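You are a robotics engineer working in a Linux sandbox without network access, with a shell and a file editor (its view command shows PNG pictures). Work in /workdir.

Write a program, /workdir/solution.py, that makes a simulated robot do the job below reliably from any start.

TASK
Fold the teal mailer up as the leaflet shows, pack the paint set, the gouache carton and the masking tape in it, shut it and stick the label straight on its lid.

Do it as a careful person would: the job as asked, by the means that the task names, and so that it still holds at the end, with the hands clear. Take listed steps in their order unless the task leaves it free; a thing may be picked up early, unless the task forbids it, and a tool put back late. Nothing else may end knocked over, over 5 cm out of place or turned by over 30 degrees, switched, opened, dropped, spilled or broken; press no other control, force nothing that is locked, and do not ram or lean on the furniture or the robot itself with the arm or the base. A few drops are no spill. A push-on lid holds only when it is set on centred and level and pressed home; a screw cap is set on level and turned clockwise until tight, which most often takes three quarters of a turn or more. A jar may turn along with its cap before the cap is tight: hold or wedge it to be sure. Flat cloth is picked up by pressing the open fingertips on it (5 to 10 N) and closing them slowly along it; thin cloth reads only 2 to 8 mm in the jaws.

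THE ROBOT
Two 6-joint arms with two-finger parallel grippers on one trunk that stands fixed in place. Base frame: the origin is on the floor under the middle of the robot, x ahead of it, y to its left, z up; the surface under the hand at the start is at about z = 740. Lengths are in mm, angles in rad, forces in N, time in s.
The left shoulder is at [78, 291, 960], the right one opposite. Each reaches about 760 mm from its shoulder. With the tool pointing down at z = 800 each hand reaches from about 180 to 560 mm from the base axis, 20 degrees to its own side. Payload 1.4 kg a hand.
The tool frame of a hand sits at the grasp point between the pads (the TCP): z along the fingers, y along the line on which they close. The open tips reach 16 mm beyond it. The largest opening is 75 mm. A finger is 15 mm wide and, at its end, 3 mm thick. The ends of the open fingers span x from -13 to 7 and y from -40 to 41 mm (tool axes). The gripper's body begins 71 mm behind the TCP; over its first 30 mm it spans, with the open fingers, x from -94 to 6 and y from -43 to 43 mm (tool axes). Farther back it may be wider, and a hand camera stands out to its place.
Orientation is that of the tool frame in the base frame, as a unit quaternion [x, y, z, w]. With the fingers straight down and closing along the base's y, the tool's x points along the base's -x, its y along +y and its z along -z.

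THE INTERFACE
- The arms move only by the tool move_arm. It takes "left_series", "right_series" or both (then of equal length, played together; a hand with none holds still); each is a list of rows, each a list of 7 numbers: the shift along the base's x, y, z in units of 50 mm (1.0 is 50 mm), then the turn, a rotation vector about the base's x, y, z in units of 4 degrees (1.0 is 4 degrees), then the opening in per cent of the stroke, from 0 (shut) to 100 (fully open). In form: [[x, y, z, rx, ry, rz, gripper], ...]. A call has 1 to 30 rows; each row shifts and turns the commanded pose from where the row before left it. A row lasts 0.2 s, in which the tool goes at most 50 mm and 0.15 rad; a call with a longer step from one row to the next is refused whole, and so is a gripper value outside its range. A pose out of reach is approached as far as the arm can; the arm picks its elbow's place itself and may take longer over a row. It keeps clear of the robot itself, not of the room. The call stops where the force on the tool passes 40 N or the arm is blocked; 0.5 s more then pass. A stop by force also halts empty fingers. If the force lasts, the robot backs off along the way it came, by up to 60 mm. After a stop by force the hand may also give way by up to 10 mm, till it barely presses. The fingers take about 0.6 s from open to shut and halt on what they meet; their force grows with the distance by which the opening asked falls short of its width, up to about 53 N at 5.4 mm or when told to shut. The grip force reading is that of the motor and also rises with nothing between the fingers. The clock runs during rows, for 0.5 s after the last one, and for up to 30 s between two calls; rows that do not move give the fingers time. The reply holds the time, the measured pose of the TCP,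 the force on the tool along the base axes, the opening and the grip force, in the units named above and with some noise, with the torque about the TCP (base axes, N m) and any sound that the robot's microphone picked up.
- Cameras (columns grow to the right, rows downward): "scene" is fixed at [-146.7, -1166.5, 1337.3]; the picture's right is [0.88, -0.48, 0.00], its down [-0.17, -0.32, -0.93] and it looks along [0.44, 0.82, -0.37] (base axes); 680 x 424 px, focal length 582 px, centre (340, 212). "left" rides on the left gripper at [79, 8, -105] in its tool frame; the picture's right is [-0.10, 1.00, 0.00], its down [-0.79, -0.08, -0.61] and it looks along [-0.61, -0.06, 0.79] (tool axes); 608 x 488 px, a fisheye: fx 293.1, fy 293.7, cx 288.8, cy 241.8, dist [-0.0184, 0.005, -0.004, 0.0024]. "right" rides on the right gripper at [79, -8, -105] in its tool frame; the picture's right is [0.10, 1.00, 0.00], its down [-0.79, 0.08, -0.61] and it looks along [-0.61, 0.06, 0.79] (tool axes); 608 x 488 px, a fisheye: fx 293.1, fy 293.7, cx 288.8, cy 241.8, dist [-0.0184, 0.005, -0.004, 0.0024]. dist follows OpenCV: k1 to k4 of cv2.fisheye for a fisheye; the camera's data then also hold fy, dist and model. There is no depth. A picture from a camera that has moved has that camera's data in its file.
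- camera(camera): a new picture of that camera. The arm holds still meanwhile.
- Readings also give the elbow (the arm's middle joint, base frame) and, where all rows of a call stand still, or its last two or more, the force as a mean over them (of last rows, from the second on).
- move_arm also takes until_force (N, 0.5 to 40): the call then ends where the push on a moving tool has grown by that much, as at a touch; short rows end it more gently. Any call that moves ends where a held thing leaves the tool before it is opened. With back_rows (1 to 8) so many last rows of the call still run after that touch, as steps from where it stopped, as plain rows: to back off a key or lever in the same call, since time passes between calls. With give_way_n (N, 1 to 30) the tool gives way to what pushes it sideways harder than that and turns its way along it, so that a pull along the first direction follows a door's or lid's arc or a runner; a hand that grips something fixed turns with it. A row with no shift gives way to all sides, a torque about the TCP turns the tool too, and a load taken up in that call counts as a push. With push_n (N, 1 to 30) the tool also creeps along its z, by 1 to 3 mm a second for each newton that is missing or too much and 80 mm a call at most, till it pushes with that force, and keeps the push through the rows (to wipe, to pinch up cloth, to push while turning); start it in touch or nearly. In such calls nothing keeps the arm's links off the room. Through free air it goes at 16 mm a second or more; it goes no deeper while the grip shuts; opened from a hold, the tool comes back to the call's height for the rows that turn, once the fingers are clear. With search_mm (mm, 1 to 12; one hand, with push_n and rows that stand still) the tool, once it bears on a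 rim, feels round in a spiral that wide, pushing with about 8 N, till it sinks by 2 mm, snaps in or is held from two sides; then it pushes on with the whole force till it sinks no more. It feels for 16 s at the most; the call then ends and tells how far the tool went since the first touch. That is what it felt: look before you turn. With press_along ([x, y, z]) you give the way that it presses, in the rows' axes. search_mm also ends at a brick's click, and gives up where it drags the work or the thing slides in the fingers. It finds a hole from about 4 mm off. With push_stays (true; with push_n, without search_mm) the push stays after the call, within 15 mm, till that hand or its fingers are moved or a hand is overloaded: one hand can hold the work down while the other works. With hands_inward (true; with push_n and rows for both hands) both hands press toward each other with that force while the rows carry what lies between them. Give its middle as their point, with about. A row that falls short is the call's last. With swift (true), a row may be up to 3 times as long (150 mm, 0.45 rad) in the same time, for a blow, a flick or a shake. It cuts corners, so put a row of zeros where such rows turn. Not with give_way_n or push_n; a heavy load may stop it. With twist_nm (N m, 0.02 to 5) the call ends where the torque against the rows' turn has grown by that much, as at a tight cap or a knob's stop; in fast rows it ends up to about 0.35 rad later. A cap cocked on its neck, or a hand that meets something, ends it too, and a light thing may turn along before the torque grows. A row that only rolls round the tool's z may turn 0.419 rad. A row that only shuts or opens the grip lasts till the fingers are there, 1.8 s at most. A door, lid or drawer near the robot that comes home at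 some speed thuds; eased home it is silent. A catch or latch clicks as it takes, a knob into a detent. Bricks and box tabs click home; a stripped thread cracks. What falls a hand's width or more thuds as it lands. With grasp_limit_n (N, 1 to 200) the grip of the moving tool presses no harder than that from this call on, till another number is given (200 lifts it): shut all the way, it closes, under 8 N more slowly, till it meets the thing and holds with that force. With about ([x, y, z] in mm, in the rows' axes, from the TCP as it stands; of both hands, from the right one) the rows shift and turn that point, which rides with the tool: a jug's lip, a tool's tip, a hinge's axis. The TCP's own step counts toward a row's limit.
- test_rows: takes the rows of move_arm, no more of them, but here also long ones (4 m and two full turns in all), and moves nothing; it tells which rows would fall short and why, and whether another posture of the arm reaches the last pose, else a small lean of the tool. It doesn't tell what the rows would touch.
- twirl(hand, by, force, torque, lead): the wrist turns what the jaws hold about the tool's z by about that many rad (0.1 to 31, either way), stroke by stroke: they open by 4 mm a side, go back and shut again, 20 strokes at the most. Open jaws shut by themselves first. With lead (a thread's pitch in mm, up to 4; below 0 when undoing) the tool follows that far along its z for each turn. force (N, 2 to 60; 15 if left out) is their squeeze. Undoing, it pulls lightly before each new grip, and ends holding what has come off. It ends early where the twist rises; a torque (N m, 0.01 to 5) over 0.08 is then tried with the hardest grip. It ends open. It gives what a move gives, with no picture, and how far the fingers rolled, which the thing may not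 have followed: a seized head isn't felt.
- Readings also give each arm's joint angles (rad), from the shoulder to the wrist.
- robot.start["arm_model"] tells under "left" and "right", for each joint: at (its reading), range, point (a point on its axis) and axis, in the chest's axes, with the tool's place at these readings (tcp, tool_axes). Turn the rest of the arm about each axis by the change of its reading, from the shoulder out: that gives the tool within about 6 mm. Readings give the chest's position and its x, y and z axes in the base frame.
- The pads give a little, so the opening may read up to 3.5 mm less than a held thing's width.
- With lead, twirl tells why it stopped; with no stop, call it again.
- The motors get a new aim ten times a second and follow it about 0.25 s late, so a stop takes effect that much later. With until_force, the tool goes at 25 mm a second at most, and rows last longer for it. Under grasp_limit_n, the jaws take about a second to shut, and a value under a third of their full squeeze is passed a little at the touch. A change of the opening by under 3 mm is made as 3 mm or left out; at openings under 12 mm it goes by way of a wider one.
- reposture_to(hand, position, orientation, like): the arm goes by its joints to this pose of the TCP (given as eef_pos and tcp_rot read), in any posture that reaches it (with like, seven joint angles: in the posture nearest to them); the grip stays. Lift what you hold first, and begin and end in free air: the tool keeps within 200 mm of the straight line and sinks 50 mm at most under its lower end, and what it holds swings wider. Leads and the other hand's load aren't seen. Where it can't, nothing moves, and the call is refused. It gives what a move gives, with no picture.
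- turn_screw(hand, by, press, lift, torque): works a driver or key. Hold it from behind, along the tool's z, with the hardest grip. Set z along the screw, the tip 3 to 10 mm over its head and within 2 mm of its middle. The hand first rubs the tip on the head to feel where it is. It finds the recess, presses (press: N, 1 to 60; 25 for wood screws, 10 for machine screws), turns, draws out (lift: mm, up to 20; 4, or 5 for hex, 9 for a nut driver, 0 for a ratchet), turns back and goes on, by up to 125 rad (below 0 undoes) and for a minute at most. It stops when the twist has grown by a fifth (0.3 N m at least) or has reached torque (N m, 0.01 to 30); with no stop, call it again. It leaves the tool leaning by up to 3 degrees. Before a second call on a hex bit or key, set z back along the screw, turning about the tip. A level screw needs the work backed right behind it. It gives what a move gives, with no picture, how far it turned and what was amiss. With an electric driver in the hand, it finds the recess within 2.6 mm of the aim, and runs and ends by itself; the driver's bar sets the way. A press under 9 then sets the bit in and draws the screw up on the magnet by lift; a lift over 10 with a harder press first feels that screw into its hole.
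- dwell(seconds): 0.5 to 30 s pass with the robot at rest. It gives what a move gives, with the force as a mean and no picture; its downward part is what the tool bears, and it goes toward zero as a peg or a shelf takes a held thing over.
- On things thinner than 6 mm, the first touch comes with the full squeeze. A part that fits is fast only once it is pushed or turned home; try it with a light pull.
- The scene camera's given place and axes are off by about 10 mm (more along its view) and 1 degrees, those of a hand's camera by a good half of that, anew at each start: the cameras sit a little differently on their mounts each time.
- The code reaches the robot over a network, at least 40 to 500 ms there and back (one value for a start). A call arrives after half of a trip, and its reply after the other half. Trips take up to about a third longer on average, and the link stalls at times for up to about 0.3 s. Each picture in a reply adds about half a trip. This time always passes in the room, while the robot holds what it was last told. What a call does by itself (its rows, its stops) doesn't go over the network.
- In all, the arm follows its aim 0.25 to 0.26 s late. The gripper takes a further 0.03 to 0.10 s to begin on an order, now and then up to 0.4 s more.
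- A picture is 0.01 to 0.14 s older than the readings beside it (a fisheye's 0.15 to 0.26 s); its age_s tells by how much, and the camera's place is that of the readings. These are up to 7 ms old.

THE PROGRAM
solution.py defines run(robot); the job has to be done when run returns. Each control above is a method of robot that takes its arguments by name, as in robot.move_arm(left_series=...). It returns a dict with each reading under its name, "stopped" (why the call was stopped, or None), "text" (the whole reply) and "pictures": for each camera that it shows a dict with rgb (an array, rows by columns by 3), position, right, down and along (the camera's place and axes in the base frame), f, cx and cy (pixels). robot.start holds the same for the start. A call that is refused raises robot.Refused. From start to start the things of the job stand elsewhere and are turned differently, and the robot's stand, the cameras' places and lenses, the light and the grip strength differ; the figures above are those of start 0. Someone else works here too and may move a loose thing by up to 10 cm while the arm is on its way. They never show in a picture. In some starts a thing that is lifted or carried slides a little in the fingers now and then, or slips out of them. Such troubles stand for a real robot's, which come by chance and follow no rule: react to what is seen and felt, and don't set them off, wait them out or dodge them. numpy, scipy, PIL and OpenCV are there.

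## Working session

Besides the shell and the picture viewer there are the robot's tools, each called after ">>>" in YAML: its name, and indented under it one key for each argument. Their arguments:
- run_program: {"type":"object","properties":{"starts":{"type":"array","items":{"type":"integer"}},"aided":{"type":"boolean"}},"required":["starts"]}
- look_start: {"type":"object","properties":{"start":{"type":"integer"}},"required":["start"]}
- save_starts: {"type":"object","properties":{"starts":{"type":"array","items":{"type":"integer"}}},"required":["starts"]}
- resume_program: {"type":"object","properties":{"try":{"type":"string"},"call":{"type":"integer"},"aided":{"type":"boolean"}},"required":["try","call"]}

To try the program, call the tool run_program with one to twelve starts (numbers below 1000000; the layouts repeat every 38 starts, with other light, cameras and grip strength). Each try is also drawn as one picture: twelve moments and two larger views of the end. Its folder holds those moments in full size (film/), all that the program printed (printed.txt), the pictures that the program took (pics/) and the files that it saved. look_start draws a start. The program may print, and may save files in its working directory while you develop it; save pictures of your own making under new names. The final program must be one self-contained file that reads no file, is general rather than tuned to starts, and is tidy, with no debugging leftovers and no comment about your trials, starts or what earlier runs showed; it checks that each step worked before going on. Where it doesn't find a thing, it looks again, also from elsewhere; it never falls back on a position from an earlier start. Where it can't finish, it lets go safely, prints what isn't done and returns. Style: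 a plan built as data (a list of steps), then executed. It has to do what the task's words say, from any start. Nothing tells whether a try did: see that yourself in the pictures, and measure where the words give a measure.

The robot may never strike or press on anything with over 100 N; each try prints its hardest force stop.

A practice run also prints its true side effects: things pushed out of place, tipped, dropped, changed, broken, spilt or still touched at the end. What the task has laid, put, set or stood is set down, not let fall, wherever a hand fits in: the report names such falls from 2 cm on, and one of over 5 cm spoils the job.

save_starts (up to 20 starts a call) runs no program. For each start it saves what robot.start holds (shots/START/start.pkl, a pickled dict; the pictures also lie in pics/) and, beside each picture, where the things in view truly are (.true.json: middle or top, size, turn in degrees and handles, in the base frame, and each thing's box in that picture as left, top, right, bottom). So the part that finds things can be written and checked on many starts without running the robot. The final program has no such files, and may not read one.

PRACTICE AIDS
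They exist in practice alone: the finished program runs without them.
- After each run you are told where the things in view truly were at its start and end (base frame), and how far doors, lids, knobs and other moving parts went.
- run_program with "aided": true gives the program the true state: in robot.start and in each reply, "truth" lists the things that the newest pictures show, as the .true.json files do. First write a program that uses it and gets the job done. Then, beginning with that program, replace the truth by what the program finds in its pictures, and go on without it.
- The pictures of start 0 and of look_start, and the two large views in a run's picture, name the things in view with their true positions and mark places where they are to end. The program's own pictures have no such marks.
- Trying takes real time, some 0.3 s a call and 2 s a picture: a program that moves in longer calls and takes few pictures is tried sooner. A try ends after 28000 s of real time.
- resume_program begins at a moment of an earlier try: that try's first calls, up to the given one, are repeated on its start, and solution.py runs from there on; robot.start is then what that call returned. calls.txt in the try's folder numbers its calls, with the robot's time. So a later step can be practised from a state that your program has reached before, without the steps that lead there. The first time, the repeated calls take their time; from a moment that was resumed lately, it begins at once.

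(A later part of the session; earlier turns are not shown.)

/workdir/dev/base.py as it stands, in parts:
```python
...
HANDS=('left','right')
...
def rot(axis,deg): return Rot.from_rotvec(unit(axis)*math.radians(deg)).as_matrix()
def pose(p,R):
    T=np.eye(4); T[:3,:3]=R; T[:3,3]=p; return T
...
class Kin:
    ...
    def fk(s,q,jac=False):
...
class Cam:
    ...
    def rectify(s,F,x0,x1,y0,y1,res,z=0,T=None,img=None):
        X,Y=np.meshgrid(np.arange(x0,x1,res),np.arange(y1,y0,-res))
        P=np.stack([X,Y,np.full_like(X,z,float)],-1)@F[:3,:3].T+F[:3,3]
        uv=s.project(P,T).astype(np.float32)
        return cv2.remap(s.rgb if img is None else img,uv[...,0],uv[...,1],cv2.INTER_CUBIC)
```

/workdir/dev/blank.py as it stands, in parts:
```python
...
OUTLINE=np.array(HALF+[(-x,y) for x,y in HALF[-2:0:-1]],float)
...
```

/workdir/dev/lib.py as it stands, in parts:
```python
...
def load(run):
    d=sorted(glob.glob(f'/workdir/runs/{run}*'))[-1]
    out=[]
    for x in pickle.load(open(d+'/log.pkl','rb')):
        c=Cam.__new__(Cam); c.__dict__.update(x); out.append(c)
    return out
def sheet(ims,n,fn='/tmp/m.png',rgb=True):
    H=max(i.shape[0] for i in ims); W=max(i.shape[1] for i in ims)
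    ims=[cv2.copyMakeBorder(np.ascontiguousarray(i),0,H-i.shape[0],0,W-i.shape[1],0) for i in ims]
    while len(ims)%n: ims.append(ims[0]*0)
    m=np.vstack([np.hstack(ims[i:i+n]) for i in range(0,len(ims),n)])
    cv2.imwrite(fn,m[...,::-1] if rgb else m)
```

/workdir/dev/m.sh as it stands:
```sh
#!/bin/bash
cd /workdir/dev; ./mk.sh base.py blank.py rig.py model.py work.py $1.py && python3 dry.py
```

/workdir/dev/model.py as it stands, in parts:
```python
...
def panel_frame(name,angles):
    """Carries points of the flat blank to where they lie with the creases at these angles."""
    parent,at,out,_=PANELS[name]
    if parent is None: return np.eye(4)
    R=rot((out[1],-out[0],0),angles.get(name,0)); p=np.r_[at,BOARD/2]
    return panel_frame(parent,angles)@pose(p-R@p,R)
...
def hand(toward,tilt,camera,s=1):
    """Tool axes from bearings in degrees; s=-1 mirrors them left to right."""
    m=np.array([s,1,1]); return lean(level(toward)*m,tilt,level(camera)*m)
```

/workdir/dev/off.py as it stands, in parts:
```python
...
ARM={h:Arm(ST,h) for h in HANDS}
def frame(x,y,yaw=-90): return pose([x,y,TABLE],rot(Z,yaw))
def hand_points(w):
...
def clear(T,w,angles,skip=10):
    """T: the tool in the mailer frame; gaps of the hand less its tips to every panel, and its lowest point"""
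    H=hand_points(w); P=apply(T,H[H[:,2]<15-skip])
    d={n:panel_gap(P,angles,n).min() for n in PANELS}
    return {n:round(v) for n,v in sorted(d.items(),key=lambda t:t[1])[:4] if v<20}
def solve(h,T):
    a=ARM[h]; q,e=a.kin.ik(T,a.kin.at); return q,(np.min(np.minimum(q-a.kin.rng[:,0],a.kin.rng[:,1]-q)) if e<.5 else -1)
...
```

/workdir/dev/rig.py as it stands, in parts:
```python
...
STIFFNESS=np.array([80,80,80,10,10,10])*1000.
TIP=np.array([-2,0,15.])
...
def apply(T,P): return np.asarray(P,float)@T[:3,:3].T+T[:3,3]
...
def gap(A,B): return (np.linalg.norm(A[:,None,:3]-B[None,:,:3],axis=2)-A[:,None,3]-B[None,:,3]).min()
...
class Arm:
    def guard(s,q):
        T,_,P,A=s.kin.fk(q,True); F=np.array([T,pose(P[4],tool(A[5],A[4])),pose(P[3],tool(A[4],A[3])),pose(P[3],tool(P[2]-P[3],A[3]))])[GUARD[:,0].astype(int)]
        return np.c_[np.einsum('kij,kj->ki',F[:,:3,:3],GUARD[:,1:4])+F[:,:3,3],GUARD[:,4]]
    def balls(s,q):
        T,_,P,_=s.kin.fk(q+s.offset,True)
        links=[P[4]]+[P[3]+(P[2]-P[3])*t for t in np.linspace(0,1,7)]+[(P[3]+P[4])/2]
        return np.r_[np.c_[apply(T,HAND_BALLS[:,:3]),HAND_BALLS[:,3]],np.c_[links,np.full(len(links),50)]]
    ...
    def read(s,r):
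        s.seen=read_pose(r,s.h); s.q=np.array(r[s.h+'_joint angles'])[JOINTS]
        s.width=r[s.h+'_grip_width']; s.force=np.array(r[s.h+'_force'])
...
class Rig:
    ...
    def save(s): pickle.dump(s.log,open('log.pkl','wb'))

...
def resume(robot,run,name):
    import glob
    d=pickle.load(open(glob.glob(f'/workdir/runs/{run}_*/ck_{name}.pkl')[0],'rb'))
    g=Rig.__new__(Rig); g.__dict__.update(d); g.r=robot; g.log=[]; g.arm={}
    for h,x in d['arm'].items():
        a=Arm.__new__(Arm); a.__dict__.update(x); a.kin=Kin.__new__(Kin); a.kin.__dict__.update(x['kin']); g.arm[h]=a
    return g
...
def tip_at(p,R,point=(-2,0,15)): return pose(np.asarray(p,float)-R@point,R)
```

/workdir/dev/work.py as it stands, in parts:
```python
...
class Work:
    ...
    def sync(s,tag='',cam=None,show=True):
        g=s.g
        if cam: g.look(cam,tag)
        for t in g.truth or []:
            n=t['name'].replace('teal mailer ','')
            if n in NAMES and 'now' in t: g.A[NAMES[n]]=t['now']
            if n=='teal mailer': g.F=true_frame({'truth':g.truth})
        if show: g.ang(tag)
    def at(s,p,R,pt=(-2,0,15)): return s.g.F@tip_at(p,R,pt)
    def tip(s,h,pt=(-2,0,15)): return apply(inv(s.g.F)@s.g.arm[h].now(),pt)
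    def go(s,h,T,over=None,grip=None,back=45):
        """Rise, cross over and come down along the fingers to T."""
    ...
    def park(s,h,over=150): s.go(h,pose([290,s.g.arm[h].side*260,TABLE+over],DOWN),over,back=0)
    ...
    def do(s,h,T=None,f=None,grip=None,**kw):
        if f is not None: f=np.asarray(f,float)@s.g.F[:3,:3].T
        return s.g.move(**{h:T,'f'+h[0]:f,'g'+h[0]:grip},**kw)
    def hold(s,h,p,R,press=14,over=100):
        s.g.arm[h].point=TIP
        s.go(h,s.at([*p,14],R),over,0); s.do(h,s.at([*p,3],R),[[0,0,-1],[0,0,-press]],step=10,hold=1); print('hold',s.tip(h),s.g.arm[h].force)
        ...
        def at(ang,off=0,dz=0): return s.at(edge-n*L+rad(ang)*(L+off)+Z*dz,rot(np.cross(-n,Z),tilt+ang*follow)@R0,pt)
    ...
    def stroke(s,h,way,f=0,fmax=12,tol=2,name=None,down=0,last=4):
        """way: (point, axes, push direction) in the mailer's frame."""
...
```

```bash
cd /workdir/dev; cat work.py e20.py off.py dry.py
```

```text
SIDE={1:'right',-1:'left'}
NAMES={'front wall':'front','back wall':'back','lid':'lid','tuck flap':'flap'}
for s_,n_ in SIDE.items():
    for k_,v_ in {'front ear':'front ear','back ear':'back ear','lid wing':'wing','outer wall':'outer','wall top':'top','inner wall':'inner'}.items(): NAMES[n_+' '+k_]=(v_,s_)
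class Work:
    def __init__(s,g):
        s.g=g; g.__dict__.setdefault('A',{})
    def sync(s,tag='',cam=None,show=True):
        g=s.g
        if cam: g.look(cam,tag)
        for t in g.truth or []:
            n=t['name'].replace('teal mailer ','')
            if n in NAMES and 'now' in t: g.A[NAMES[n]]=t['now']
            if n=='teal mailer': g.F=true_frame({'truth':g.truth})
        if show: g.ang(tag)
    def at(s,p,R,pt=(-2,0,15)): return s.g.F@tip_at(p,R,pt)
    def tip(s,h,pt=(-2,0,15)): return apply(inv(s.g.F)@s.g.arm[h].now(),pt)
    def go(s,h,T,over=None,grip=None,back=45):
        """Rise, cross over and come down along the fingers to T."""
        a=s.g.arm[h]; T0=a.goal; pre=shifted(T,-T[:3,2]*back)
        z=max(T0[2,3],pre[2,3],TABLE+(over or 0))
        near=lambda T,q:a.kin.ik(T,q,a.offset,40,.03)[0]
        fk=lambda q:a.kin.fk(q+a.offset)
        q0=a.aim; q3=near(T,a.kin.at); q1=near(shifted(T0,[0,0,z-T0[2,3]]),q0); q2=near(shifted(pre,[0,0,z-pre[2,3]]),q3); q3=near(pre,q3)
        way=[]
        for u,v in ((q0,q1),(q1,q2),(q2,q3)):
            n=max(1,math.ceil(max(np.linalg.norm(fk(u)[:3,3]-fk(v)[:3,3])/36,np.linalg.norm(rotvec(fk(u)[:3,:3]@fk(v)[:3,:3].T))/.11,np.abs(u-v).max()/.15)))
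            way+=[fk(u+(v-u)*(i+1)/n) for i in range(n)]
        s.g.move(**{h:way,'g'+h[0]:grip},step=40); s.g.move(**{h:T},step=15,hold=1)
    def park(s,h,over=150): s.go(h,pose([290,s.g.arm[h].side*260,TABLE+over],DOWN),over,back=0)
    def away(s,h,d=60):
        T=s.g.arm[h].goal; s.g.move(**{h:shifted(T,-T[:3,2]*d)},step=20)
    def do(s,h,T=None,f=None,grip=None,**kw):
        if f is not None: f=np.asarray(f,float)@s.g.F[:3,:3].T
        return s.g.move(**{h:T,'f'+h[0]:f,'g'+h[0]:grip},**kw)
    def hold(s,h,p,R,press=14,over=100):
        s.g.arm[h].point=TIP
        s.go(h,s.at([*p,14],R),over,0); s.do(h,s.at([*p,3],R),[[0,0,-1],[0,0,-press]],step=10,hold=1); print('hold',s.tip(h),s.g.arm[h].force)
    def unhold(s,h,up=20):
        T=s.g.arm[h].goal; s.do(h,[T,shifted(T,[0,0,up])],step=15)
    def drag(s,h,p,d):
        g=s.g; a=g.arm[h]; r=unit(np.r_[p[:2],0]+np.r_[d,0]/2-[60,300*a.side,0]); R=lean(r,5,-r); d=np.r_[d,0.]
        T=lambda z:tip_at([*p[:2],TABLE+z],R)
        s.go(h,T(12),90,30); g.move(**{h:T(-14)},step=8,hold=1)
        tip=lambda:apply(a.now(),[-2,0,15])*[1,1,0]
        goal=tip()+d; cmd=d+unit(d)*20
        for _ in range(4):
            g.move(**{h:shifted(T(-14),cmd)},step=15,hold=1); e=goal-tip(); print('drag',e)
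            if np.linalg.norm(e)<3: break
            cmd=cmd+e
        here=tip()-np.r_[p[:2],0]
        g.move(**{h:[shifted(T(-14),here),shifted(T(60),here)]},step=15); g.F=shifted(g.F,d)
    def pry(s,h,name,edge,out,L,push,top,camera,tilt=3,down=6,follow=0.,wd=74,along=0,over=40,ft=0,gain=.8):
        g=s.g; a=g.arm[h]; edge=np.r_[edge,0.]; n=np.r_[out,0.]; F=g.F.copy()
        R0=rot(n,along)@lean(-n,0,camera); a.point=pt=np.array([-2,np.sign(R0[:,1]@n)*wd/2,15])
        rad=lambda k:n*math.cos(math.radians(k))+Z*math.sin(math.radians(k))
        def at(ang,off=0,dz=0): return s.at(edge-n*L+rad(ang)*(L+off)+Z*dz,rot(np.cross(-n,Z),tilt+ang*follow)@R0,pt)
        def st(t):
            p=s.tip(h,pt); s.sync(show=False); g.F=F
            print(f'{t}: {(p-edge)@n:.1f} z{p[2]:.1f} a={g.A.get(name,0):.0f}',end='; '); return p
        s.go(h,at(0,2,12),over,wd)
        s.do(h,at(0,1),[0,0,-1.5],step=8,hold=1)
        s.do(h,at(0,-5),[-n*2-Z*2,-n*2-Z*down],step=10,hold=1); st('meet')
        s.do(h,at(0,-6),[-n*push-Z*down],step=10,hold=1); p0=st('in'); off=(p0-edge)@n; k=0
        for i in range(14):
            s.do(h,at(k+5,off*0-6),-rad(k)*push+rad(k+90)*ft,step=20); p=st(f'{ft:.1f}')-p0+n*L
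            now=math.degrees(math.atan2(p[2],p@n)); 
            if np.hypot(p[2],p@n)<L-9: print('SLIP'); break
            if now<k+4: ft=min(ft+gain,push*.65)
            k=max(now,0)
            if k>top: break
        s.do(h,at(k,25),hold=2); s.sync('   free'); a.point=TIP
    def spring(s,h):
        """The arm's stiffness at the working point, in the mailer's axes."""
        a=s.g.arm[h]; T,J,_,_=a.kin.fk(a.q+a.offset,True)
        Jp=s.g.F[:3,:3].T@(J[:3]+np.cross(J[3:].T,T[:3,:3]@a.point).T)
        return inv(Jp@np.diag(1/STIFFNESS)@Jp.T)
    def stroke(s,h,way,f=0,fmax=12,tol=2,name=None,down=0,last=4):
        """way: (point, axes, push direction) in the mailer's frame."""
        a=s.g.arm[h]; side=np.zeros(3); F=s.g.F.copy()
        for i,(p,R,d) in enumerate(way):
            for _ in range(last if i==len(way)-1 else 2):
                s.do(h,s.at(p,R,a.point),f*d+side-Z*down,step=20)
                e=np.asarray(p)-s.tip(h,a.point); s.sync(show=False); s.g.F=F
                print(f'{f:.1f}',e.round(0),f'a={s.g.A.get(name,0):.0f}',end='; ')
                if down: e[2]=0
                if abs(e@d)<tol and i==len(way)-1: break
                df=s.spring(h)@e; f=np.clip(f+.9*(e@d)*(d@s.spring(h)@d),0,fmax); side=np.clip(side+.3*(df-d*(df@d)),-3,3)
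                if e@d<8 and i<len(way)-1: break
        print(); return f
def crease(name,th,x,r,off=-4):
    """a point off the outer face of the front or back wall, and the way that folds it"""
    sy=-1 if name=='front' else 1; P=panel_frame(name,{name:th})
    return apply(P,[x,sy*(56.5+r),off]),P[:3,2]
def run(robot):
    g=resume(robot,'028','start'); w=Work(g)
    w.hold('left',[-40,178],hand(30,28,225),16); w.do('left',f=[5,0,-24]); w.sync('held','left')
    w.pry('right',('wing',1),[127.5,178],[1,0],45.5,10,48,-Y,tilt=4,wd=60,down=5,gain=.9,ft=2,along=20)
    if g.A['wing',1]<10: return
    g.ck('wing')
    w.unhold('left'); w.hold('left',[-60,10],hand(0,45,270),12); w.do('left',f=[0,0,-20]); w.sync('held','left'); print(w.tip('left'))
    R=hand(180,45,270)
    w.go('right',w.at([140,176,5],R),60,0); w.do('right',w.at([108,176,5],R),step=10,hold=1); w.sync('under','right')
    def way(rows): return [(crease('back',th,x,r)[0],hand(az,45,270),crease('back',th,x,r)[1]) for th,x,r,az in rows]
    f=w.stroke('right',way([(10,95,118,180),(25,80,112,180),(45,72,95,180),(65,70,60,195),(85,55,45,210),(105,30,45,220),(125,15,45,225),(140,10,45,225)]),f=1,name='back',last=2); w.sync('140','scene')
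    g.ck('b140')
    w.do('left',[g.arm['left'].goal,w.at([-100,10,20],hand(0,45,270)),w.at([-200,10,60],hand(0,45,270))])
    w.stroke('right',way([(155,10,45,225),(168,10,45,225),(178,10,45,225)]),f=f,name='back',fmax=18); w.sync('178','scene')
    w.do('right',[w.at(p,R) for p,R,_ in way([(160,10,45,225),(130,20,45,225),(100,40,45,215),(70,70,45,200),(60,110,45,190)])],hold=2); w.sync('free')
    g.ck('back'); g.save()
"""offline geometry helpers"""
for _f in ('base','blank','rig','model','work'): exec(open(f'/workdir/dev/{_f}.py').read())
import itertools
ST=pickle.load(open('/workdir/shots/13/start.pkl','rb'))
ARM={h:Arm(ST,h) for h in HANDS}
def frame(x,y,yaw=-90): return pose([x,y,TABLE],rot(Z,yaw))
def hand_points(w):
    P=[]
    for z,x0,t in zip(*[np.interp(np.linspace(15,-57,19),[-57,-40,-20,0,15],v) for v in ([-57,-40,-20,0,15],[-100,-58,-39,-20,-8],[22,16,9,5,3])]):
        for x in np.linspace(x0,5,max(3,int((5-x0)/8))):
            for s in (1,-1): P+=[(x,s*w/2,z),(x,s*(w/2+t),z)]
    P+=[(x,y,z) for x in np.linspace(-94,6,9) for y in np.linspace(-43,43,7) for z in (-63,-90)]
    P+=[(-44+30*math.cos(a),30*math.sin(a),z) for a in np.arange(8)*math.pi/4 for z in (-110,-140,-170,-195)]
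    P+=[(x,y,z) for x in (62,88) for y in (-22,0,22) for z in (-98,-130)]
    return np.array(P,float)
def panel_gap(P,angles,name):
    L=apply(inv(panel_frame(name,angles)),P); poly=np.array(PANELS[name][3],float)
    a=poly; d=np.roll(poly,-1,0)-a
    t=np.clip(((L[:,None,:2]-a)*d).sum(2)/(d*d).sum(1),0,1); e=np.linalg.norm(L[:,None,:2]-a-t[...,None]*d,axis=2).min(1)
    inside=np.array([cv2.pointPolygonTest(poly.astype(np.float32),(float(x),float(y)),False)>0 for x,y in L[:,:2]])
    e[inside]=0
    return np.hypot(e,np.maximum(np.abs(L[:,2]-1.5)-1.5,0))
def clear(T,w,angles,skip=10):
    """T: the tool in the mailer frame; gaps of the hand less its tips to every panel, and its lowest point"""
    H=hand_points(w); P=apply(T,H[H[:,2]<15-skip])
    d={n:panel_gap(P,angles,n).min() for n in PANELS}
    return {n:round(v) for n,v in sorted(d.items(),key=lambda t:t[1])[:4] if v<20}
def solve(h,T):
    a=ARM[h]; q,e=a.kin.ik(T,a.kin.at); return q,(np.min(np.minimum(q-a.kin.rng[:,0],a.kin.rng[:,1]-q)) if e<.5 else -1)
def search(h,F,p,others,angles={},tilts=(0,15,30,45),pt=TIP,w=0,n=6,towards=range(0,360,20)):
    o=HANDS[h=='left']; B=[ARM[o].balls(solve(o,F@T)[0]) for T in others]; out=[]
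    print('other margins',[round(solve(o,F@T)[1],2) for T in others])
    for tilt in tilts:
        for to in (towards if tilt else [0]):
            for cam in range(0,360,30):
                T=tip_at(p,hand(to,tilt,to+cam),pt); q,m=solve(h,F@T)
                if m<.12: continue
                out.append((round(min([gap(ARM[h].balls(q),b) for b in B]+[60])),round(m,2),(to,tilt,(to+cam)%360),T))
    for tilt in tilts:
        for g_,m,k,T in sorted([x for x in out if x[2][1]==tilt],key=lambda x:-x[0]-10*min(x[1],.5))[:n]: print(g_,m,k,clear(T,w,angles))
"""Kinematic dry run of ../solution.py from a checkpoint: dry.py RUN NAME"""
import sys,os,glob,pickle,numpy as np
src=open('/workdir/solution.py').read(); ns={}
os.makedirs('/tmp/dry',exist_ok=True); os.chdir('/tmp/dry')
exec(compile(src,'solution.py','exec'),ns)
Rot=ns['Rot']; HANDS=ns['HANDS']
st=pickle.load(open('/workdir/shots/0/start.pkl','rb'))
class Mock:
    start=st
    def bind(s,g):
        s.g=g; s.T={h:a.sent.copy() for h,a in g.arm.items()}; s.q={h:a.q.copy() for h,a in g.arm.items()}; s.w={h:a.width for h,a in g.arm.items()}; s.t=0
    def reply(s):
        r=dict(time=round(s.t,1),stopped=None,text='',truth=[],pictures=st['pictures'])
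        for h in HANDS:
            a=s.g.arm[h]; q=s.q[h]-a.trim-ns['FRICTION']*a.lead; T=a.kin.fk(q)
            r[h+'_eef_pos']=T[:3,3]; r[h+'_tcp_rot']=Rot.from_matrix(T[:3,:3]).as_quat(); r[h+'_joint angles']=np.insert(q,2,0)
            r[h+'_grip_width']=s.w[h]; r[h+'_force']=[0,0,0]; r[h+'_grip_force']=0; r[h+'_ft_torque']=[0,0,0]
        return r
    def move_arm(s,left_series=None,right_series=None,**kw):
        for h,rows in zip(HANDS,(left_series,right_series)):
            for r in rows or []:
                T=s.T[h]; s.T[h]=ns['pose'](T[:3,3]+np.array(r[:3])*50,Rot.from_rotvec(np.radians(np.array(r[3:6])*4)).as_matrix()@T[:3,:3]); s.w[h]=r[6]*.75
                s.q[h]=s.g.arm[h].kin.ik(s.T[h],s.q[h])[0]
        s.t+=.7+.2*len(left_series or right_series)
        return s.reply()
    def camera(s,camera): return s.reply()
    def dwell(s,seconds): return s.reply()
m=Mock(); old=ns['resume']
def res(robot,*a):
    g=old(robot,*a); m.bind(g); return g
ns['resume']=res; ns['print']=lambda *a,**k:None
ns['run'](m); print('dry ok',round(m.t))
```

View /workdir/start0/pics/000_scene.png

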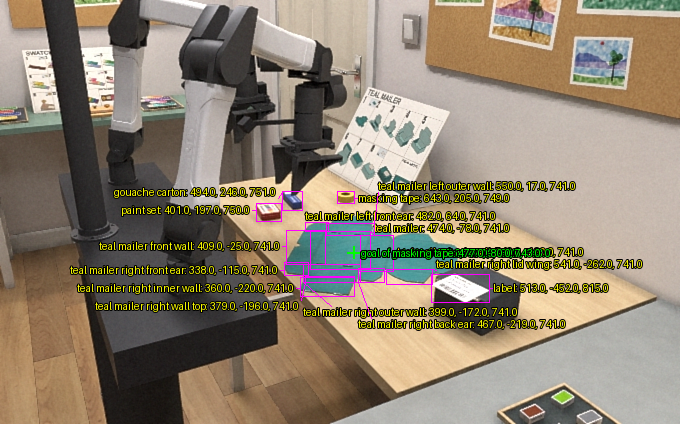

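```bash
cd /workdir; cat dev/lib.py dev/v.py dev/mk.sh; cat dev/e17.py; ls runs | tail -8; ls runs/042*/; cat runs/042*/printed.txt; cat shots/13/pics/000_scene.true.json | head -c 5000
```

```text
for _f in ('base','blank','rig'): exec(open(f'/workdir/dev/{_f}.py').read())
import glob
np.set_printoptions(precision=1,suppress=True,linewidth=200)
def load(run):
    d=sorted(glob.glob(f'/workdir/runs/{run}*'))[-1]
    out=[]
    for x in pickle.load(open(d+'/log.pkl','rb')):
        c=Cam.__new__(Cam); c.__dict__.update(x); out.append(c)
    return out
def sheet(ims,n,fn='/tmp/m.png',rgb=True):
    H=max(i.shape[0] for i in ims); W=max(i.shape[1] for i in ims)
    ims=[cv2.copyMakeBorder(np.ascontiguousarray(i),0,H-i.shape[0],0,W-i.shape[1],0) for i in ims]
    while len(ims)%n: ims.append(ims[0]*0)
    m=np.vstack([np.hstack(ims[i:i+n]) for i in range(0,len(ims),n)])
    cv2.imwrite(fn,m[...,::-1] if rgb else m)
import sys
exec(open('/workdir/dev/lib.py').read())
L=[c for c in load(sys.argv[1]) if c.name!='cal']
if len(sys.argv)>2 and sys.argv[2]!='all': L=[L[int(i)] for i in sys.argv[2].split(',')]
ims=[]
for c in L:
    im=c.rgb.copy(); cv2.putText(im,f'{c.hand} {c.name}',(5,20),0,.6,(255,255,0),2); ims.append(im)
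sheet(ims,min(3,len(ims)))
#!/bin/bash
# usage: mk.sh file...  -> concatenates into solution.py
cd /workdir/dev; cat "$@" > ../solution.py; python3 -m py_compile ../solution.py
def crease(name,th,x,r,off=-3):
    """a point off the outer face of the front or back wall, and the way that folds it"""
    sy=-1 if name=='front' else 1; P=panel_frame(name,{name:th})
    return apply(P,[x,sy*(56.5+r),off]),P[:3,2]
def run(robot):
    g=resume(robot,'028','start'); w=Work(g)
    w.hold('left',[-15,0],hand(340,28,300),16); w.do('left',f=[2,0,-22]); w.sync('held','left'); print(w.tip('left'),g.arm['left'].force)
    w.pry('right',('front ear',1),[141.9,-78],[1,0],52,6,42,-Y,tilt=4,wd=60,down=5,gain=.6,ft=.5)
    g.ck('ear')
    R=hand(180,33,195)
    w.go('right',w.at([152,-95,8],R),50,0); w.do('right',w.at([145,-95,2],R),[0,0,-1],step=10,hold=1); w.sync('down','right')
    w.stroke('right',[([x,-95,2],R,-X) for x in (115,95,78)],down=1,name='front',fmax=6); w.sync('in','right')
    way=[]
    for th,az,cam,x in ((15,180,195,78),(35,170,195,75),(55,150,200,70),(75,130,205,65),(92,120,210,65),(108,120,210,65)):
        p,d=crease('front',th,x,40,-5); way.append((p,hand(az,33,cam),d))
    w.stroke('right',way,f=3,name='front'); w.sync('up','right')
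    w.do('right',w.at(crease('front',60,65,45,-5)[0],way[-1][1]),hold=2); w.sync('free','right')
    g.ck('front'); g.save()
035_start13
036_start13
037_start13
038_start13
039_start13
040_start13
041_start13
042_start13
calls.txt
film
film.png
pics
printed.txt
solution.py
hold [-45.4 172.1  -0.7] [-3.   3.3 16.9]
held 91.7 @[348, -31, 742] -89 t0
meet: -2.6 z2.2 a=0; in: -11.7 z2.7 a=0; 2.0: -11.5 z5.0 a=1; 2.9: -12.1 z9.1 a=6; 2.9: -11.7 z9.1 a=6; STOP 104.8 None ['right hand out of reach, approached as far as the arm can: row 1 (row 1: the arm would meet the other arm; short by 7.0 mm and 0.017 rad)']
3.8: -11.7 z9.1 a=7; STOP 105.7 None ['right hand out of reach, approached as far as the arm can: row 1 (row 1: the arm would meet the other arm; short by 31.0 mm and 0.105 rad)']
4.7: -11.7 z9.1 a=7; STOP 106.6 None ['right hand out of reach, approached as far as the arm can: row 1 (row 1: the arm would meet the other arm; short by 32.0 mm and 0.105 rad)']
Traceback (most recent call last):
  File "solution.py", line 465, in run
    w.pry('right',('wing',1),[127.5,178],[1,0],45.5,10,48,-Y,tilt=4,wd=60,down=5,gain=.9,ft=2,along=20)
    ~~~~~^^^^^^^^^^^^^^^^^^^^^^^^^^^^^^^^^^^^^^^^^^^^^^^^^^^^^^^^^^^^^^^^^^^^^^^^^^^^^^^^^^^^^^^^^^^^^^
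  File "solution.py", line 433, in pry
    s.do(h,at(k+5,off*0-6),-rad(k)*push+rad(k+90)*ft,step=20); p=st(f'{ft:.1f}')-p0+n*L
    ~~~~^^^^^^^^^^^^^^^^^^^^^^^^^^^^^^^^^^^^^^^^^^^^^^^^^^^^^
  File "solution.py", line 402, in do
    return s.g.move(**{h:T,'f'+h[0]:f,'g'+h[0]:grip},**kw)
           ~~~~~~~~^^^^^^^^^^^^^^^^^^^^^^^^^^^^^^^^^^^^^^^
  File "solution.py", line 233, in move
    if s.stops>2: raise Trouble('stops')
                  ^^^^^^^^^^^^^^^^^^^^^^
<run_path>.Trouble: stops
{"time_s": 0.0, "things": [{"name": "teal mailer", "centre": [388.0, -89.0, 741.0], "size": [186.0, 113.0, 3.0], "yaw": -87.0, "tilt": 0, "foot_top_z": [740.0, 743.0], "box": [351, 232, 438, 272]}, {"name": "paint set", "centre": [575.0, 148.0, 750.0], "size": [72.0, 54.0, 21.0], "yaw": 70.0, "tilt": 0, "foot_top_z": [740.0, 761.0], "box": [232, 251, 275, 277]}, {"name": "teal mailer inside", "top": [392.0, -88.0, 743.0], "size": [142.0, 86.0], "yaw": -87.0}, {"name": "gouache carton", "centre": [302.0, 331.0, 751.0], "size": [92.0, 28.0, 22.0], "yaw": -3.0, "tilt": 0, "foot_top_z": [740.0, 762.0], "box": [275, 329, 336, 372]}, {"name": "masking tape", "centre": [435.0, 272.0, 749.0], "size": [50.0, 50.0, 19.0], "yaw": -115.0, "tilt": 0, "foot_top_z": [740.0, 759.0], "box": [248, 297, 279, 322]}, {"name": "label", "centre": [300.0, -432.0, 815.0], "size": [80.0, 66.0, 0.0], "yaw": -77.0, "tilt": 0, "foot_top_z": [815.0, 816.0], "box": [480, 182, 510, 193]}, {"name": "teal mailer right outer wall", "centre": [394.0, -209.0, 741.0], "moves": "turns", "axis": [-1.0, -0.05, 0.0], "pivot": [393.0, -182.0, 741.0], "now": -0.0, "shut_open": [90.0, 0.0], "box": [392, 225, 439, 242]}, {"name": "teal mailer right front ear", "centre": [311.0, -208.0, 741.0], "handles": [[316.0, -227.0, 741.0]], "moves":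 "turns", "axis": [-1.0, -0.05, 0.0], "pivot": [308.0, -183.0, 741.0], "now": -0.0, "shut_open": [90.0, 0.0]}, {"name": "teal mailer right wall top", "centre": [396.0, -240.0, 741.0], "moves": "turns", "axis": [-1.0, -0.05, 0.0], "pivot": [396.0, -237.0, 741.0], "now": 0.0, "shut_open": [90.0, 0.0], "box": [403, 225, 434, 231]}, {"name": "teal mailer front wall", "centre": [304.0, -93.0, 741.0], "moves": "turns", "axis": [-0.05, 1.0, 0.0], "pivot": [331.0, -92.0, 741.0], "now": 0.0, "shut_open": [90.0, 0.0], "box": [402, 242, 449, 278]}, {"name": "teal mailer right inner wall", "centre": [398.0, -271.0, 741.0], "handles": [[399.0, -290.0, 741.0]], "moves": "turns", "axis": [-1.0, -0.05, 0.0], "pivot": [396.0, -243.0, 741.0], "now": 0.0, "shut_open": [90.0, 0.0], "box": [405, 219, 434, 230]}, {"name": "teal mailer right back ear", "centre": [476.0, -199.0, 741.0], "handles": [[474.0, -219.0, 741.0]], "moves": "turns", "axis": [-1.0, -0.05, 0.0], "pivot": [477.0, -174.0, 741.0], "now": 0.0, "shut_open": [90.0, 0.0], "box": [371, 223, 399, 233]}, {"name": "teal mailer back wall", "centre": [472.0, -84.0, 741.0], "moves": "turns", "axis": [0.05, -1.0, 0.0], "pivot": [444.0, -86.0, 741.0], "now": -0.0, "shut_open": [90.0, 0.0], "box": [329, 228, 390, 260]}, {"name": "teal mailer left front ear", "centre": [299.0, 22.0, 741.0], "handles": [[302.0, 41.0, 741.0]], "moves": "turns", "axis": [1.0, 0.05, 0.0], "pivot": [298.0, -3.0, 741.0], "now": -0.0, "shut_open": [90.0, 0.0], "box": [392, 271, 427, 287]}, {"name": "teal mailer left outer wall", "centre": [381.0, 32.0, 741.0], "moves": "turns", "axis": [1.0, 0.05, 0.0], "pivot": [383.0, 5.0, 741.0], "now": -0.0, "shut_open": [90.0, 0.0], "box": [336, 260, 401, 283]}, {"name": "teal mailer right lid wing", "centre": [561.0, -181.0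, 741.0], "handles": [[574.0, -199.0, 741.0]], "moves": "turns", "axis": [-1.0, -0.05, 0.0], "pivot": [557.0, -162.0, 741.0], "now": 0.0, "shut_open": [90.0, 0.0], "box": [333, 218, 369, 229]}]}
```

```bash
cd /workdir/dev; cat > /tmp/lay.py <<'E'
exec(open('/workdir/dev/lib.py').read())
import json
ims=[]
for s in range(38):
    st=pickle.load(open(f'/workdir/shots/{s}/start.pkl','rb'))
    T={}
    for c in ('scene','left','right'):
        for t in json.load(open(f'/workdir/shots/{s}/pics/000_{c}.true.json'))['things']: T[t['name']]=t
    F=pose([0,0,740],rot(Z,-90)); res=5
    im=Cam(st['pictures']['scene']).rectify(F,-650,650,50,900,res)
    px=lambda P:np.round(np.c_[(650-np.asarray(P)[:,1])/res,(900-np.asarray(P)[:,0])/res]).astype(np.int32)
    m=T['teal mailer']; B=pose(m['centre'],rot(Z,m['yaw']))
    cv2.polylines(im,[px(apply(B,np.c_[OUTLINE,OUTLINE[:,0]*0]))],True,(255,255,0),1)
    for n,col in (('paint set',(255,0,0)),('gouache carton',(0,0,255)),('masking tape',(0,255,0)),('label',(255,0,255))):
        if n not in T: continue
        t=T[n]; B=pose(t['centre'],rot(Z,t['yaw'])); a,b=t['size'][:2]; o=0
        if n=='label': a,b,o=120,118,50
        cv2.polylines(im,[px(apply(B,[[-a/2,o-b/2,0],[a/2,o-b/2,0],[a/2,o+b/2,0],[-a/2,o+b/2,0]]))],True,col,1)
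    cv2.putText(im,f"{s}: {m['centre'][0]:.0f},{m['centre'][1]:.0f},{m['yaw']:.0f}",(3,14),0,.45,(255,255,255),1)
    ims.append(im)
sheet(ims,6)
E
python3 /tmp/lay.py
```

```text
(no output)
```

View /tmp/m.png

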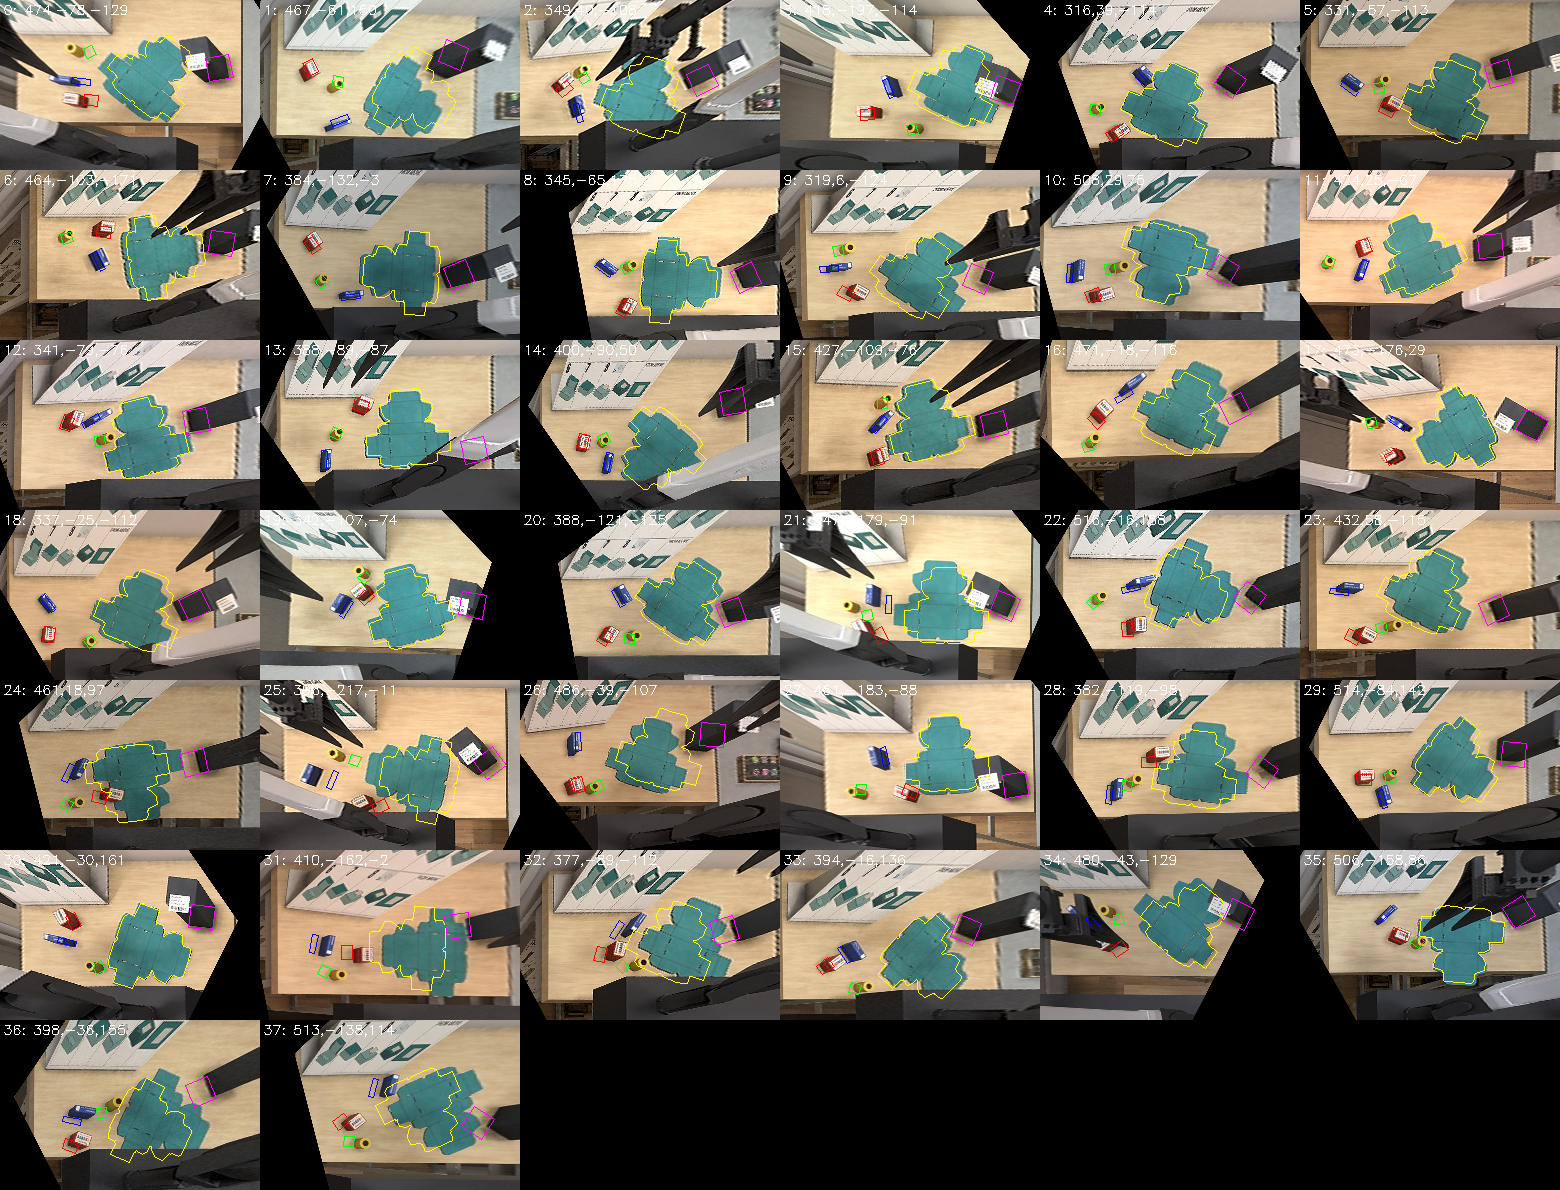

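```bash
cd /workdir/dev; cat >> off.py <<'E'
def state(h,F,T,f=(0,0,0),pt=TIP):
    a=ARM[h]; q,m=solve(h,F@T); W,J,_,_=a.kin.fk(q,True); f=F[:3,:3]@np.array(f,float)
    qc=q+J.T@np.r_[f,np.cross(W[:3,:3]@pt,f)]/STIFFNESS
    if m>=0: m=min(m,np.min(np.minimum(qc-a.kin.rng[:,0],a.kin.rng[:,1]-qc)))
    B=a.balls(qc)[:13]; body=np.where(B[:,2]-B[:,3]<860,B[:,0]-B[:,3]-172,99).min()
    return m,a.balls(q)[:14],a.guard(qc),body
def search(h,F,p,f,others,angles={},tilts=(0,15,30,45),pt=TIP,w=0,n=4,towards=range(0,360,20),s=1):
    o=HANDS[h=='left']; O=[state(o,F,*x) for x in others]; out=[]
    print('other margins',[(round(x[0],2),round(x[3])) for x in O])
    for tilt in tilts:
        for to in (towards if tilt else [0]):
            for cam in range(0,360,30):
                T=tip_at(p,hand(to,tilt,to+cam,s),pt); m,B,G,body=state(h,F,T,f,pt)
                if m<.1 or body<0 or apply(T,hand_points(w)[-100:])[:,2].min()<12: continue
                out.append((round(min([gap(B,x[1]) for x in O]+[60])),round(min([gap(G,x[2]) for x in O]+[60])),round(m,2),(to,tilt,(to+cam)%360),T))
    for tilt in tilts:
        for g_,g2,m,k,T in sorted([x for x in out if x[3][1]==tilt],key=lambda x:-min(x[:2])-10*min(x[2],.5))[:n]: print(g_,g2,m,k,clear(T,w,angles))
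E
cat > /tmp/a.py <<'E'
exec(open('/workdir/dev/off.py').read())
F=frame(388,-89,-87)
R=hand(0,0,270)
O=[(tip_at([0,-112,0],R),(0,0,0)),(tip_at([0,-90,42],R),(0,7,7))]
search('left',F,[-40,10,3],(0,0,-20),O)
R=hand(0,0,0)
O=[(tip_at([102,114,0],R),(0,0,0)),(tip_at([102,97,40],hand(90,35,0)),(0,-7,7))]
search('left',F,[0,10,3],(0,0,-20),O)
E
python3 /tmp/a.py
```

```text
other margins [(np.float64(0.98), 5), (np.float64(0.86), 99)]
-25 -31 0.43 (0, 0, 270) {'base': 12}
-13 -34 0.34 (0, 0, 240) {'base': 12}
-35 -24 0.24 (0, 0, 330) {'base': 12}
-39 -31 0.54 (0, 0, 300) {'base': 12}
6 -2 0.82 (0, 15, 270) {'base': 10}
0 -4 0.45 (320, 15, 260) {'base': 9}
-7 0 0.14 (280, 15, 340) {'base': 9}
-14 1 0.71 (340, 15, 280) {'base': 9}
31 37 1.04 (0, 30, 270) {'base': 8}
33 27 0.85 (340, 30, 250) {'base': 8}
26 33 0.43 (320, 30, 260) {'base': 5, 'back': 16}
19 19 1.04 (0, 30, 240) {'base': 7}
57 60 0.78 (340, 45, 250) {'base': 5, 'back': 17}
58 60 0.31 (320, 45, 260) {'base': 0, ('wing', -1): 1, 'lid': 3, ('back ear', -1): 5}
59 55 0.29 (320, 45, 230) {'base': 5, 'back': 16}
52 60 0.9 (0, 45, 270) {'base': 5}
other margins [(np.float64(0.64), 99), (np.float64(0.81), 99)]
-30 -13 0.18 (0, 0, 330) {'base': 12}
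-32 -29 0.35 (0, 0, 300) {'base': 12}
-66 -58 0.24 (0, 0, 150) {'base': 12}
-78 -37 0.43 (0, 0, 120) {'base': 12}
6 17 0.61 (340, 15, 310) {'base': 7}
3 31 0.39 (20, 15, 320) {'base': 9}
1 13 0.76 (0, 15, 300) {'base': 9}
-2 36 0.23 (0, 15, 330) {'base': 7}
31 59 0.65 (340, 30, 310) {'base': 2, ('back ear', -1): 14, 'back': 16, ('outer', -1): 18}
31 60 0.38 (20, 30, 320) {'base': 5}
26 60 0.77 (0, 30, 300) {'base': 5}
22 59 0.54 (40, 30, 310) {'base': 8}
56 60 0.35 (20, 45, 320) {'base': 0, ('outer', -1): 1, ('back ear', -1): 14, ('top', -1): 16}
53 60 0.66 (340, 45, 310) {'base': 0, 'back': 0, ('back ear', -1): 0, ('outer', -1): 0}
51 60 0.73 (0, 45, 300) {'base': 0, ('back ear', -1): 1, ('outer', -1): 1, 'back': 5}
51 60 0.2 (0, 45, 330) {'base': 0, ('back ear', -1): 0, ('outer', -1): 0, ('top', -1): 4}
```

```bash
cd /workdir/dev; cat >> work.py <<'E'
def crease(name,th,x,r,off=-4):
    """a point off the outer face of the front or back wall, and the way that folds it"""
    sy=-1 if name=='front' else 1; P=panel_frame(name,{name:th})
    return apply(P,[x,sy*(56.5+r),off]),P[:3,2]
E
cat > e21.py <<'E'
def run(robot):
    g=resume(robot,'011','cal'); w=Work(g); g.F=pose([388,-89,740],rot(Z,-87)); w.park('right')
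    w.hold('left',[-30,0],hand(0,32,270),12); w.do('left',f=[0,0,-18]); w.sync('held','left')
    a=g.arm['right']; R=hand(0,0,270); a.point=pt=np.array([-8,0,15.])
    w.go('right',w.at([0,-120,12],R,pt),60,0); w.do('right',w.at([0,-118,1],R,pt),[0,0,-1.5],step=8,hold=1); print(w.tip('right',pt)); w.sync('down','right')
    for f in (2,4): w.do('right',w.at([0,-100,0],R,pt),[0,f,-1.5],step=8,hold=1); print('in',w.tip('right',pt))
    w.sync('in','right')
    w.do('right',w.at([0,-106,0],R,pt),[0,0,-1.5],step=8,hold=1); print('back',w.tip('right',pt))
    w.do('right',f=[0,0,-1.5],grip=24,hold=4); print('open',w.tip('right',pt),a.width,g.last['right_grip_force']); w.sync('open','right')
    p0=w.tip('right',pt); r=-p0[1]-56.5
    w.stroke('right',[(crease('front',th,0,r,0)[0],R,crease('front',th,0,r)[1]) for th in (5,12,20,30,42,55)],f=2,fmax=14,name='front',last=2); print(a.width); w.sync('up','right')
    g.save()
E
./m.sh e21
```

```text
GAP 28 65 29 right body
GAP 29 58 28 right body
dry ok 30
```

>>> resume_program:
  try: "011_start13"
  call: 20
  aided: true

```text
start 13: the program ran to its end; ended at 69 s after 25 calls; force stops 0; side effects: pc mailer is still touched; picture: runs/043_start13/film.png
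truly, at the start (base frame, mm): teal mailer middle [388.0, -89.0, 741.0], turned -87.0 degrees; paint set middle [575.0, 148.0, 750.0], turned 70.0 degrees; teal mailer inside top [392.0, -88.0, 743.0], turned -87.0 degrees; gouache carton middle [302.0, 331.0, 751.0], turned -3.0 degrees; masking tape middle [435.0, 272.0, 749.0], turned -115.0 degrees; label middle [300.0, -432.0, 815.0], turned -77.0 degrees; teal mailer right outer wall middle [394.0, -209.0, 741.0], turned to -0.0 degrees (shut 90.0, open 0.0); teal mailer right front ear middle [311.0, -208.0, 741.0], turned to -0.0 degrees (shut 90.0, open 0.0); teal mailer right wall top middle [396.0, -240.0, 741.0], turned to 0.0 degrees (shut 90.0, open 0.0); teal mailer front wall middle [304.0, -93.0, 741.0], turned to 0.0 degrees (shut 90.0, open 0.0); teal mailer right inner wall middle [398.0, -271.0, 741.0], turned to 0.0 degrees (shut 90.0, open 0.0); teal mailer right back ear middle [476.0, -199.0, 741.0], turned to 0.0 degrees (shut 90.0, open 0.0); teal mailer back wall middle [472.0, -84.0, 741.0], turned to -0.0 degrees (shut 90.0, open 0.0); teal mailer left front ear middle [299.0, 22.0, 741.0], turned to -0.0 degrees (shut 90.0, open 0.0); teal mailer left outer wall middle [381.0, 32.0, 741.0], turned to -0.0 degrees (shut 90.0, open 0.0); teal mailer right lid wing middle [561.0, -181.0, 741.0], turned to 0.0 degrees (shut 90.0, open 0.0)
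truly, at the end (base frame, mm): teal mailer middle [389.0, -89.0, 741.0], turned -87.0 degrees; paint set middle [575.0, 148.0, 750.0], turned 70.0 degrees; teal mailer inside top [393.0, -88.0, 743.0], turned -87.0 degrees; gouache carton middle [302.0, 331.0, 751.0], turned -3.0 degrees; masking tape middle [435.0, 272.0, 749.0], turned -115.0 degrees; label middle [300.0, -432.0, 815.0], turned -77.0 degrees; teal mailer front wall middle [306.0, -94.0, 742.0], turned to 0.6 degrees (shut 90.0, open 0.0); teal mailer left outer wall middle [382.0, 32.0, 742.0], turned to 0.2 degrees (shut 90.0, open 0.0); teal mailer back wall middle [473.0, -84.0, 742.0], turned to 0.0 degrees (shut 90.0, open 0.0); teal mailer left back ear middle [465.0, 31.0, 742.0], turned to 0.1 degrees (shut 90.0, open 0.0); teal mailer left front ear middle [300.0, 21.0, 742.0], turned to 0.0 degrees (shut 90.0, open 0.0); teal mailer left wall top middle [380.0, 63.0, 742.0], turned to 0.0 degrees (shut 90.0, open 0.0); teal mailer right front ear middle [313.0, -208.0, 742.0], turned to 0.0 degrees (shut 90.0, open 0.0); teal mailer left inner wall middle [378.0, 93.0, 742.0], turned to 0.0 degrees (shut 90.0, open 0.0); teal mailer right outer wall middle [396.0, -209.0, 742.0], turned to 0.1 degrees (shut 90.0, open 0.0); teal mailer lid middle [555.0, -79.0, 742.0], turned to -0.0 degrees (shut 90.0, open 0.0)
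truly, parts that move: teal mailer right outer wall turns from 90 (shut) to 0 (open) degrees: -0 at the start, -0 to 0.1 on the way, 0.1 at the end; teal mailer right front ear turns from 90 (shut) to 0 (open) degrees: -0 at the start, -0 to -0 on the way, 0 at the end; teal mailer right wall top turns from 90 (shut) to 0 (open) degrees: 0 at the start, 0 to 0 on the way, 0 at the end; teal mailer front wall turns from 90 (shut) to 0 (open) degrees: 0 at the start, 0 to 3.5 on the way, 0.6 at the end; teal mailer right inner wall turns from 90 (shut) to 0 (open) degrees: 0 at the start, 0 to 0 on the way, 0 at the end; teal mailer right back ear turns from 90 (shut) to 0 (open) degrees: 0 at the start, 0 to 0 on the way, 0 at the end; teal mailer back wall turns from 90 (shut) to 0 (open) degrees: -0 at the start, -0 to -0 on the way, 0 at the end; teal mailer left front ear turns from 90 (shut) to 0 (open) degrees: -0 at the start, -0 to -0 on the way, 0 at the end
hold [-35.2  -3.7  -0.5] [ 0.6 -0.9 12. ]
held 45.2 @[388, -89, 741] -87 t0
GAP 28 35 29 right body
GAP 29 32 28 right body
[   1.6 -119.9    0.8]
down 51.3 @[388, -89, 741] -87 t0
in [   2.  -103.6    0.8]
in [   1.9 -102.7    0.5]
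in 54.3 @[388, -89, 741] -87 t0
back [   2.3 -110.7    0.8]
open [  -2.5 -110.2    1.7] 15.1 0.0
open 62.2 @[388, -89, 741] -87 t0
2.0 [ 2.  2. -1.] a=4; 1.3 [ 1.  1. -3.] a=1; 0.0 [-0. -3. -0.] a=1; 0.0 [-0. -2.  1.] a=1; 0.0 [ 1.  0. -1.] a=1; 0.0 [-0. -2. -1.] a=1; 0.0 [ 1. -3. -1.] a=1; 
24.1
up 69.1 @[389, -89, 741] -87 t0 fw=1
```

```bash
cd /workdir/dev; cat > e21.py <<'E'
def run(robot):
    g=resume(robot,'011','cal'); w=Work(g); g.F=pose([388,-89,740],rot(Z,-87)); w.park('right')
    w.hold('left',[-30,0],hand(0,32,270),12); w.do('left',f=[0,0,-18])
    a=g.arm['right']; R=hand(0,0,270); a.point=pt=np.array([-8,0,15.])
    for grip,push in ((20,2),(30,5),(75,8)):
        w.go('right',w.at([0,-120,12],R,pt),60,0); w.do('right',w.at([0,-118,1],R,pt),[0,0,-1.5],step=8,hold=1)
        w.do('right',w.at([0,-102,0],R,pt),[0,3,-3],step=8,hold=1); print('in',w.tip('right',pt))
        w.do('right',f=[0,push,-3],grip=grip,hold=4); print('open',w.tip('right',pt),a.width,g.last['right_grip_force']); w.sync('open','right')
        p0=w.tip('right',pt); r=-p0[1]-56.5; k=0; ft=-1
        for i in range(14):
            d=crease('front',k,0,r)[1]; n=np.cross(d,X)
            w.do('right',w.at(crease('front',k+5,0,r,0)[0],R,pt),ft*d+n*push,step=20); p=w.tip('right',pt); w.sync(show=False)
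            now=math.degrees(math.atan2(p[2]-p0[2],-p[1]-56.5)); print(f'{ft}',p,a.width,g.A.get('front'),end='; ')
            if now<k+4: ft+=1
            k=max(0,now)
            if a.width>19 or k>50: break
        print(); w.sync('up','right'); w.do('right',hold=1,f=[0,0,0])
        if k>50: break
    g.save()
E
./m.sh e21
```

```text
GAP 27 65 29 right body
GAP 28 58 28 right body
GAP 36 65 29 right body
GAP 37 58 28 right body
dry ok 34
```

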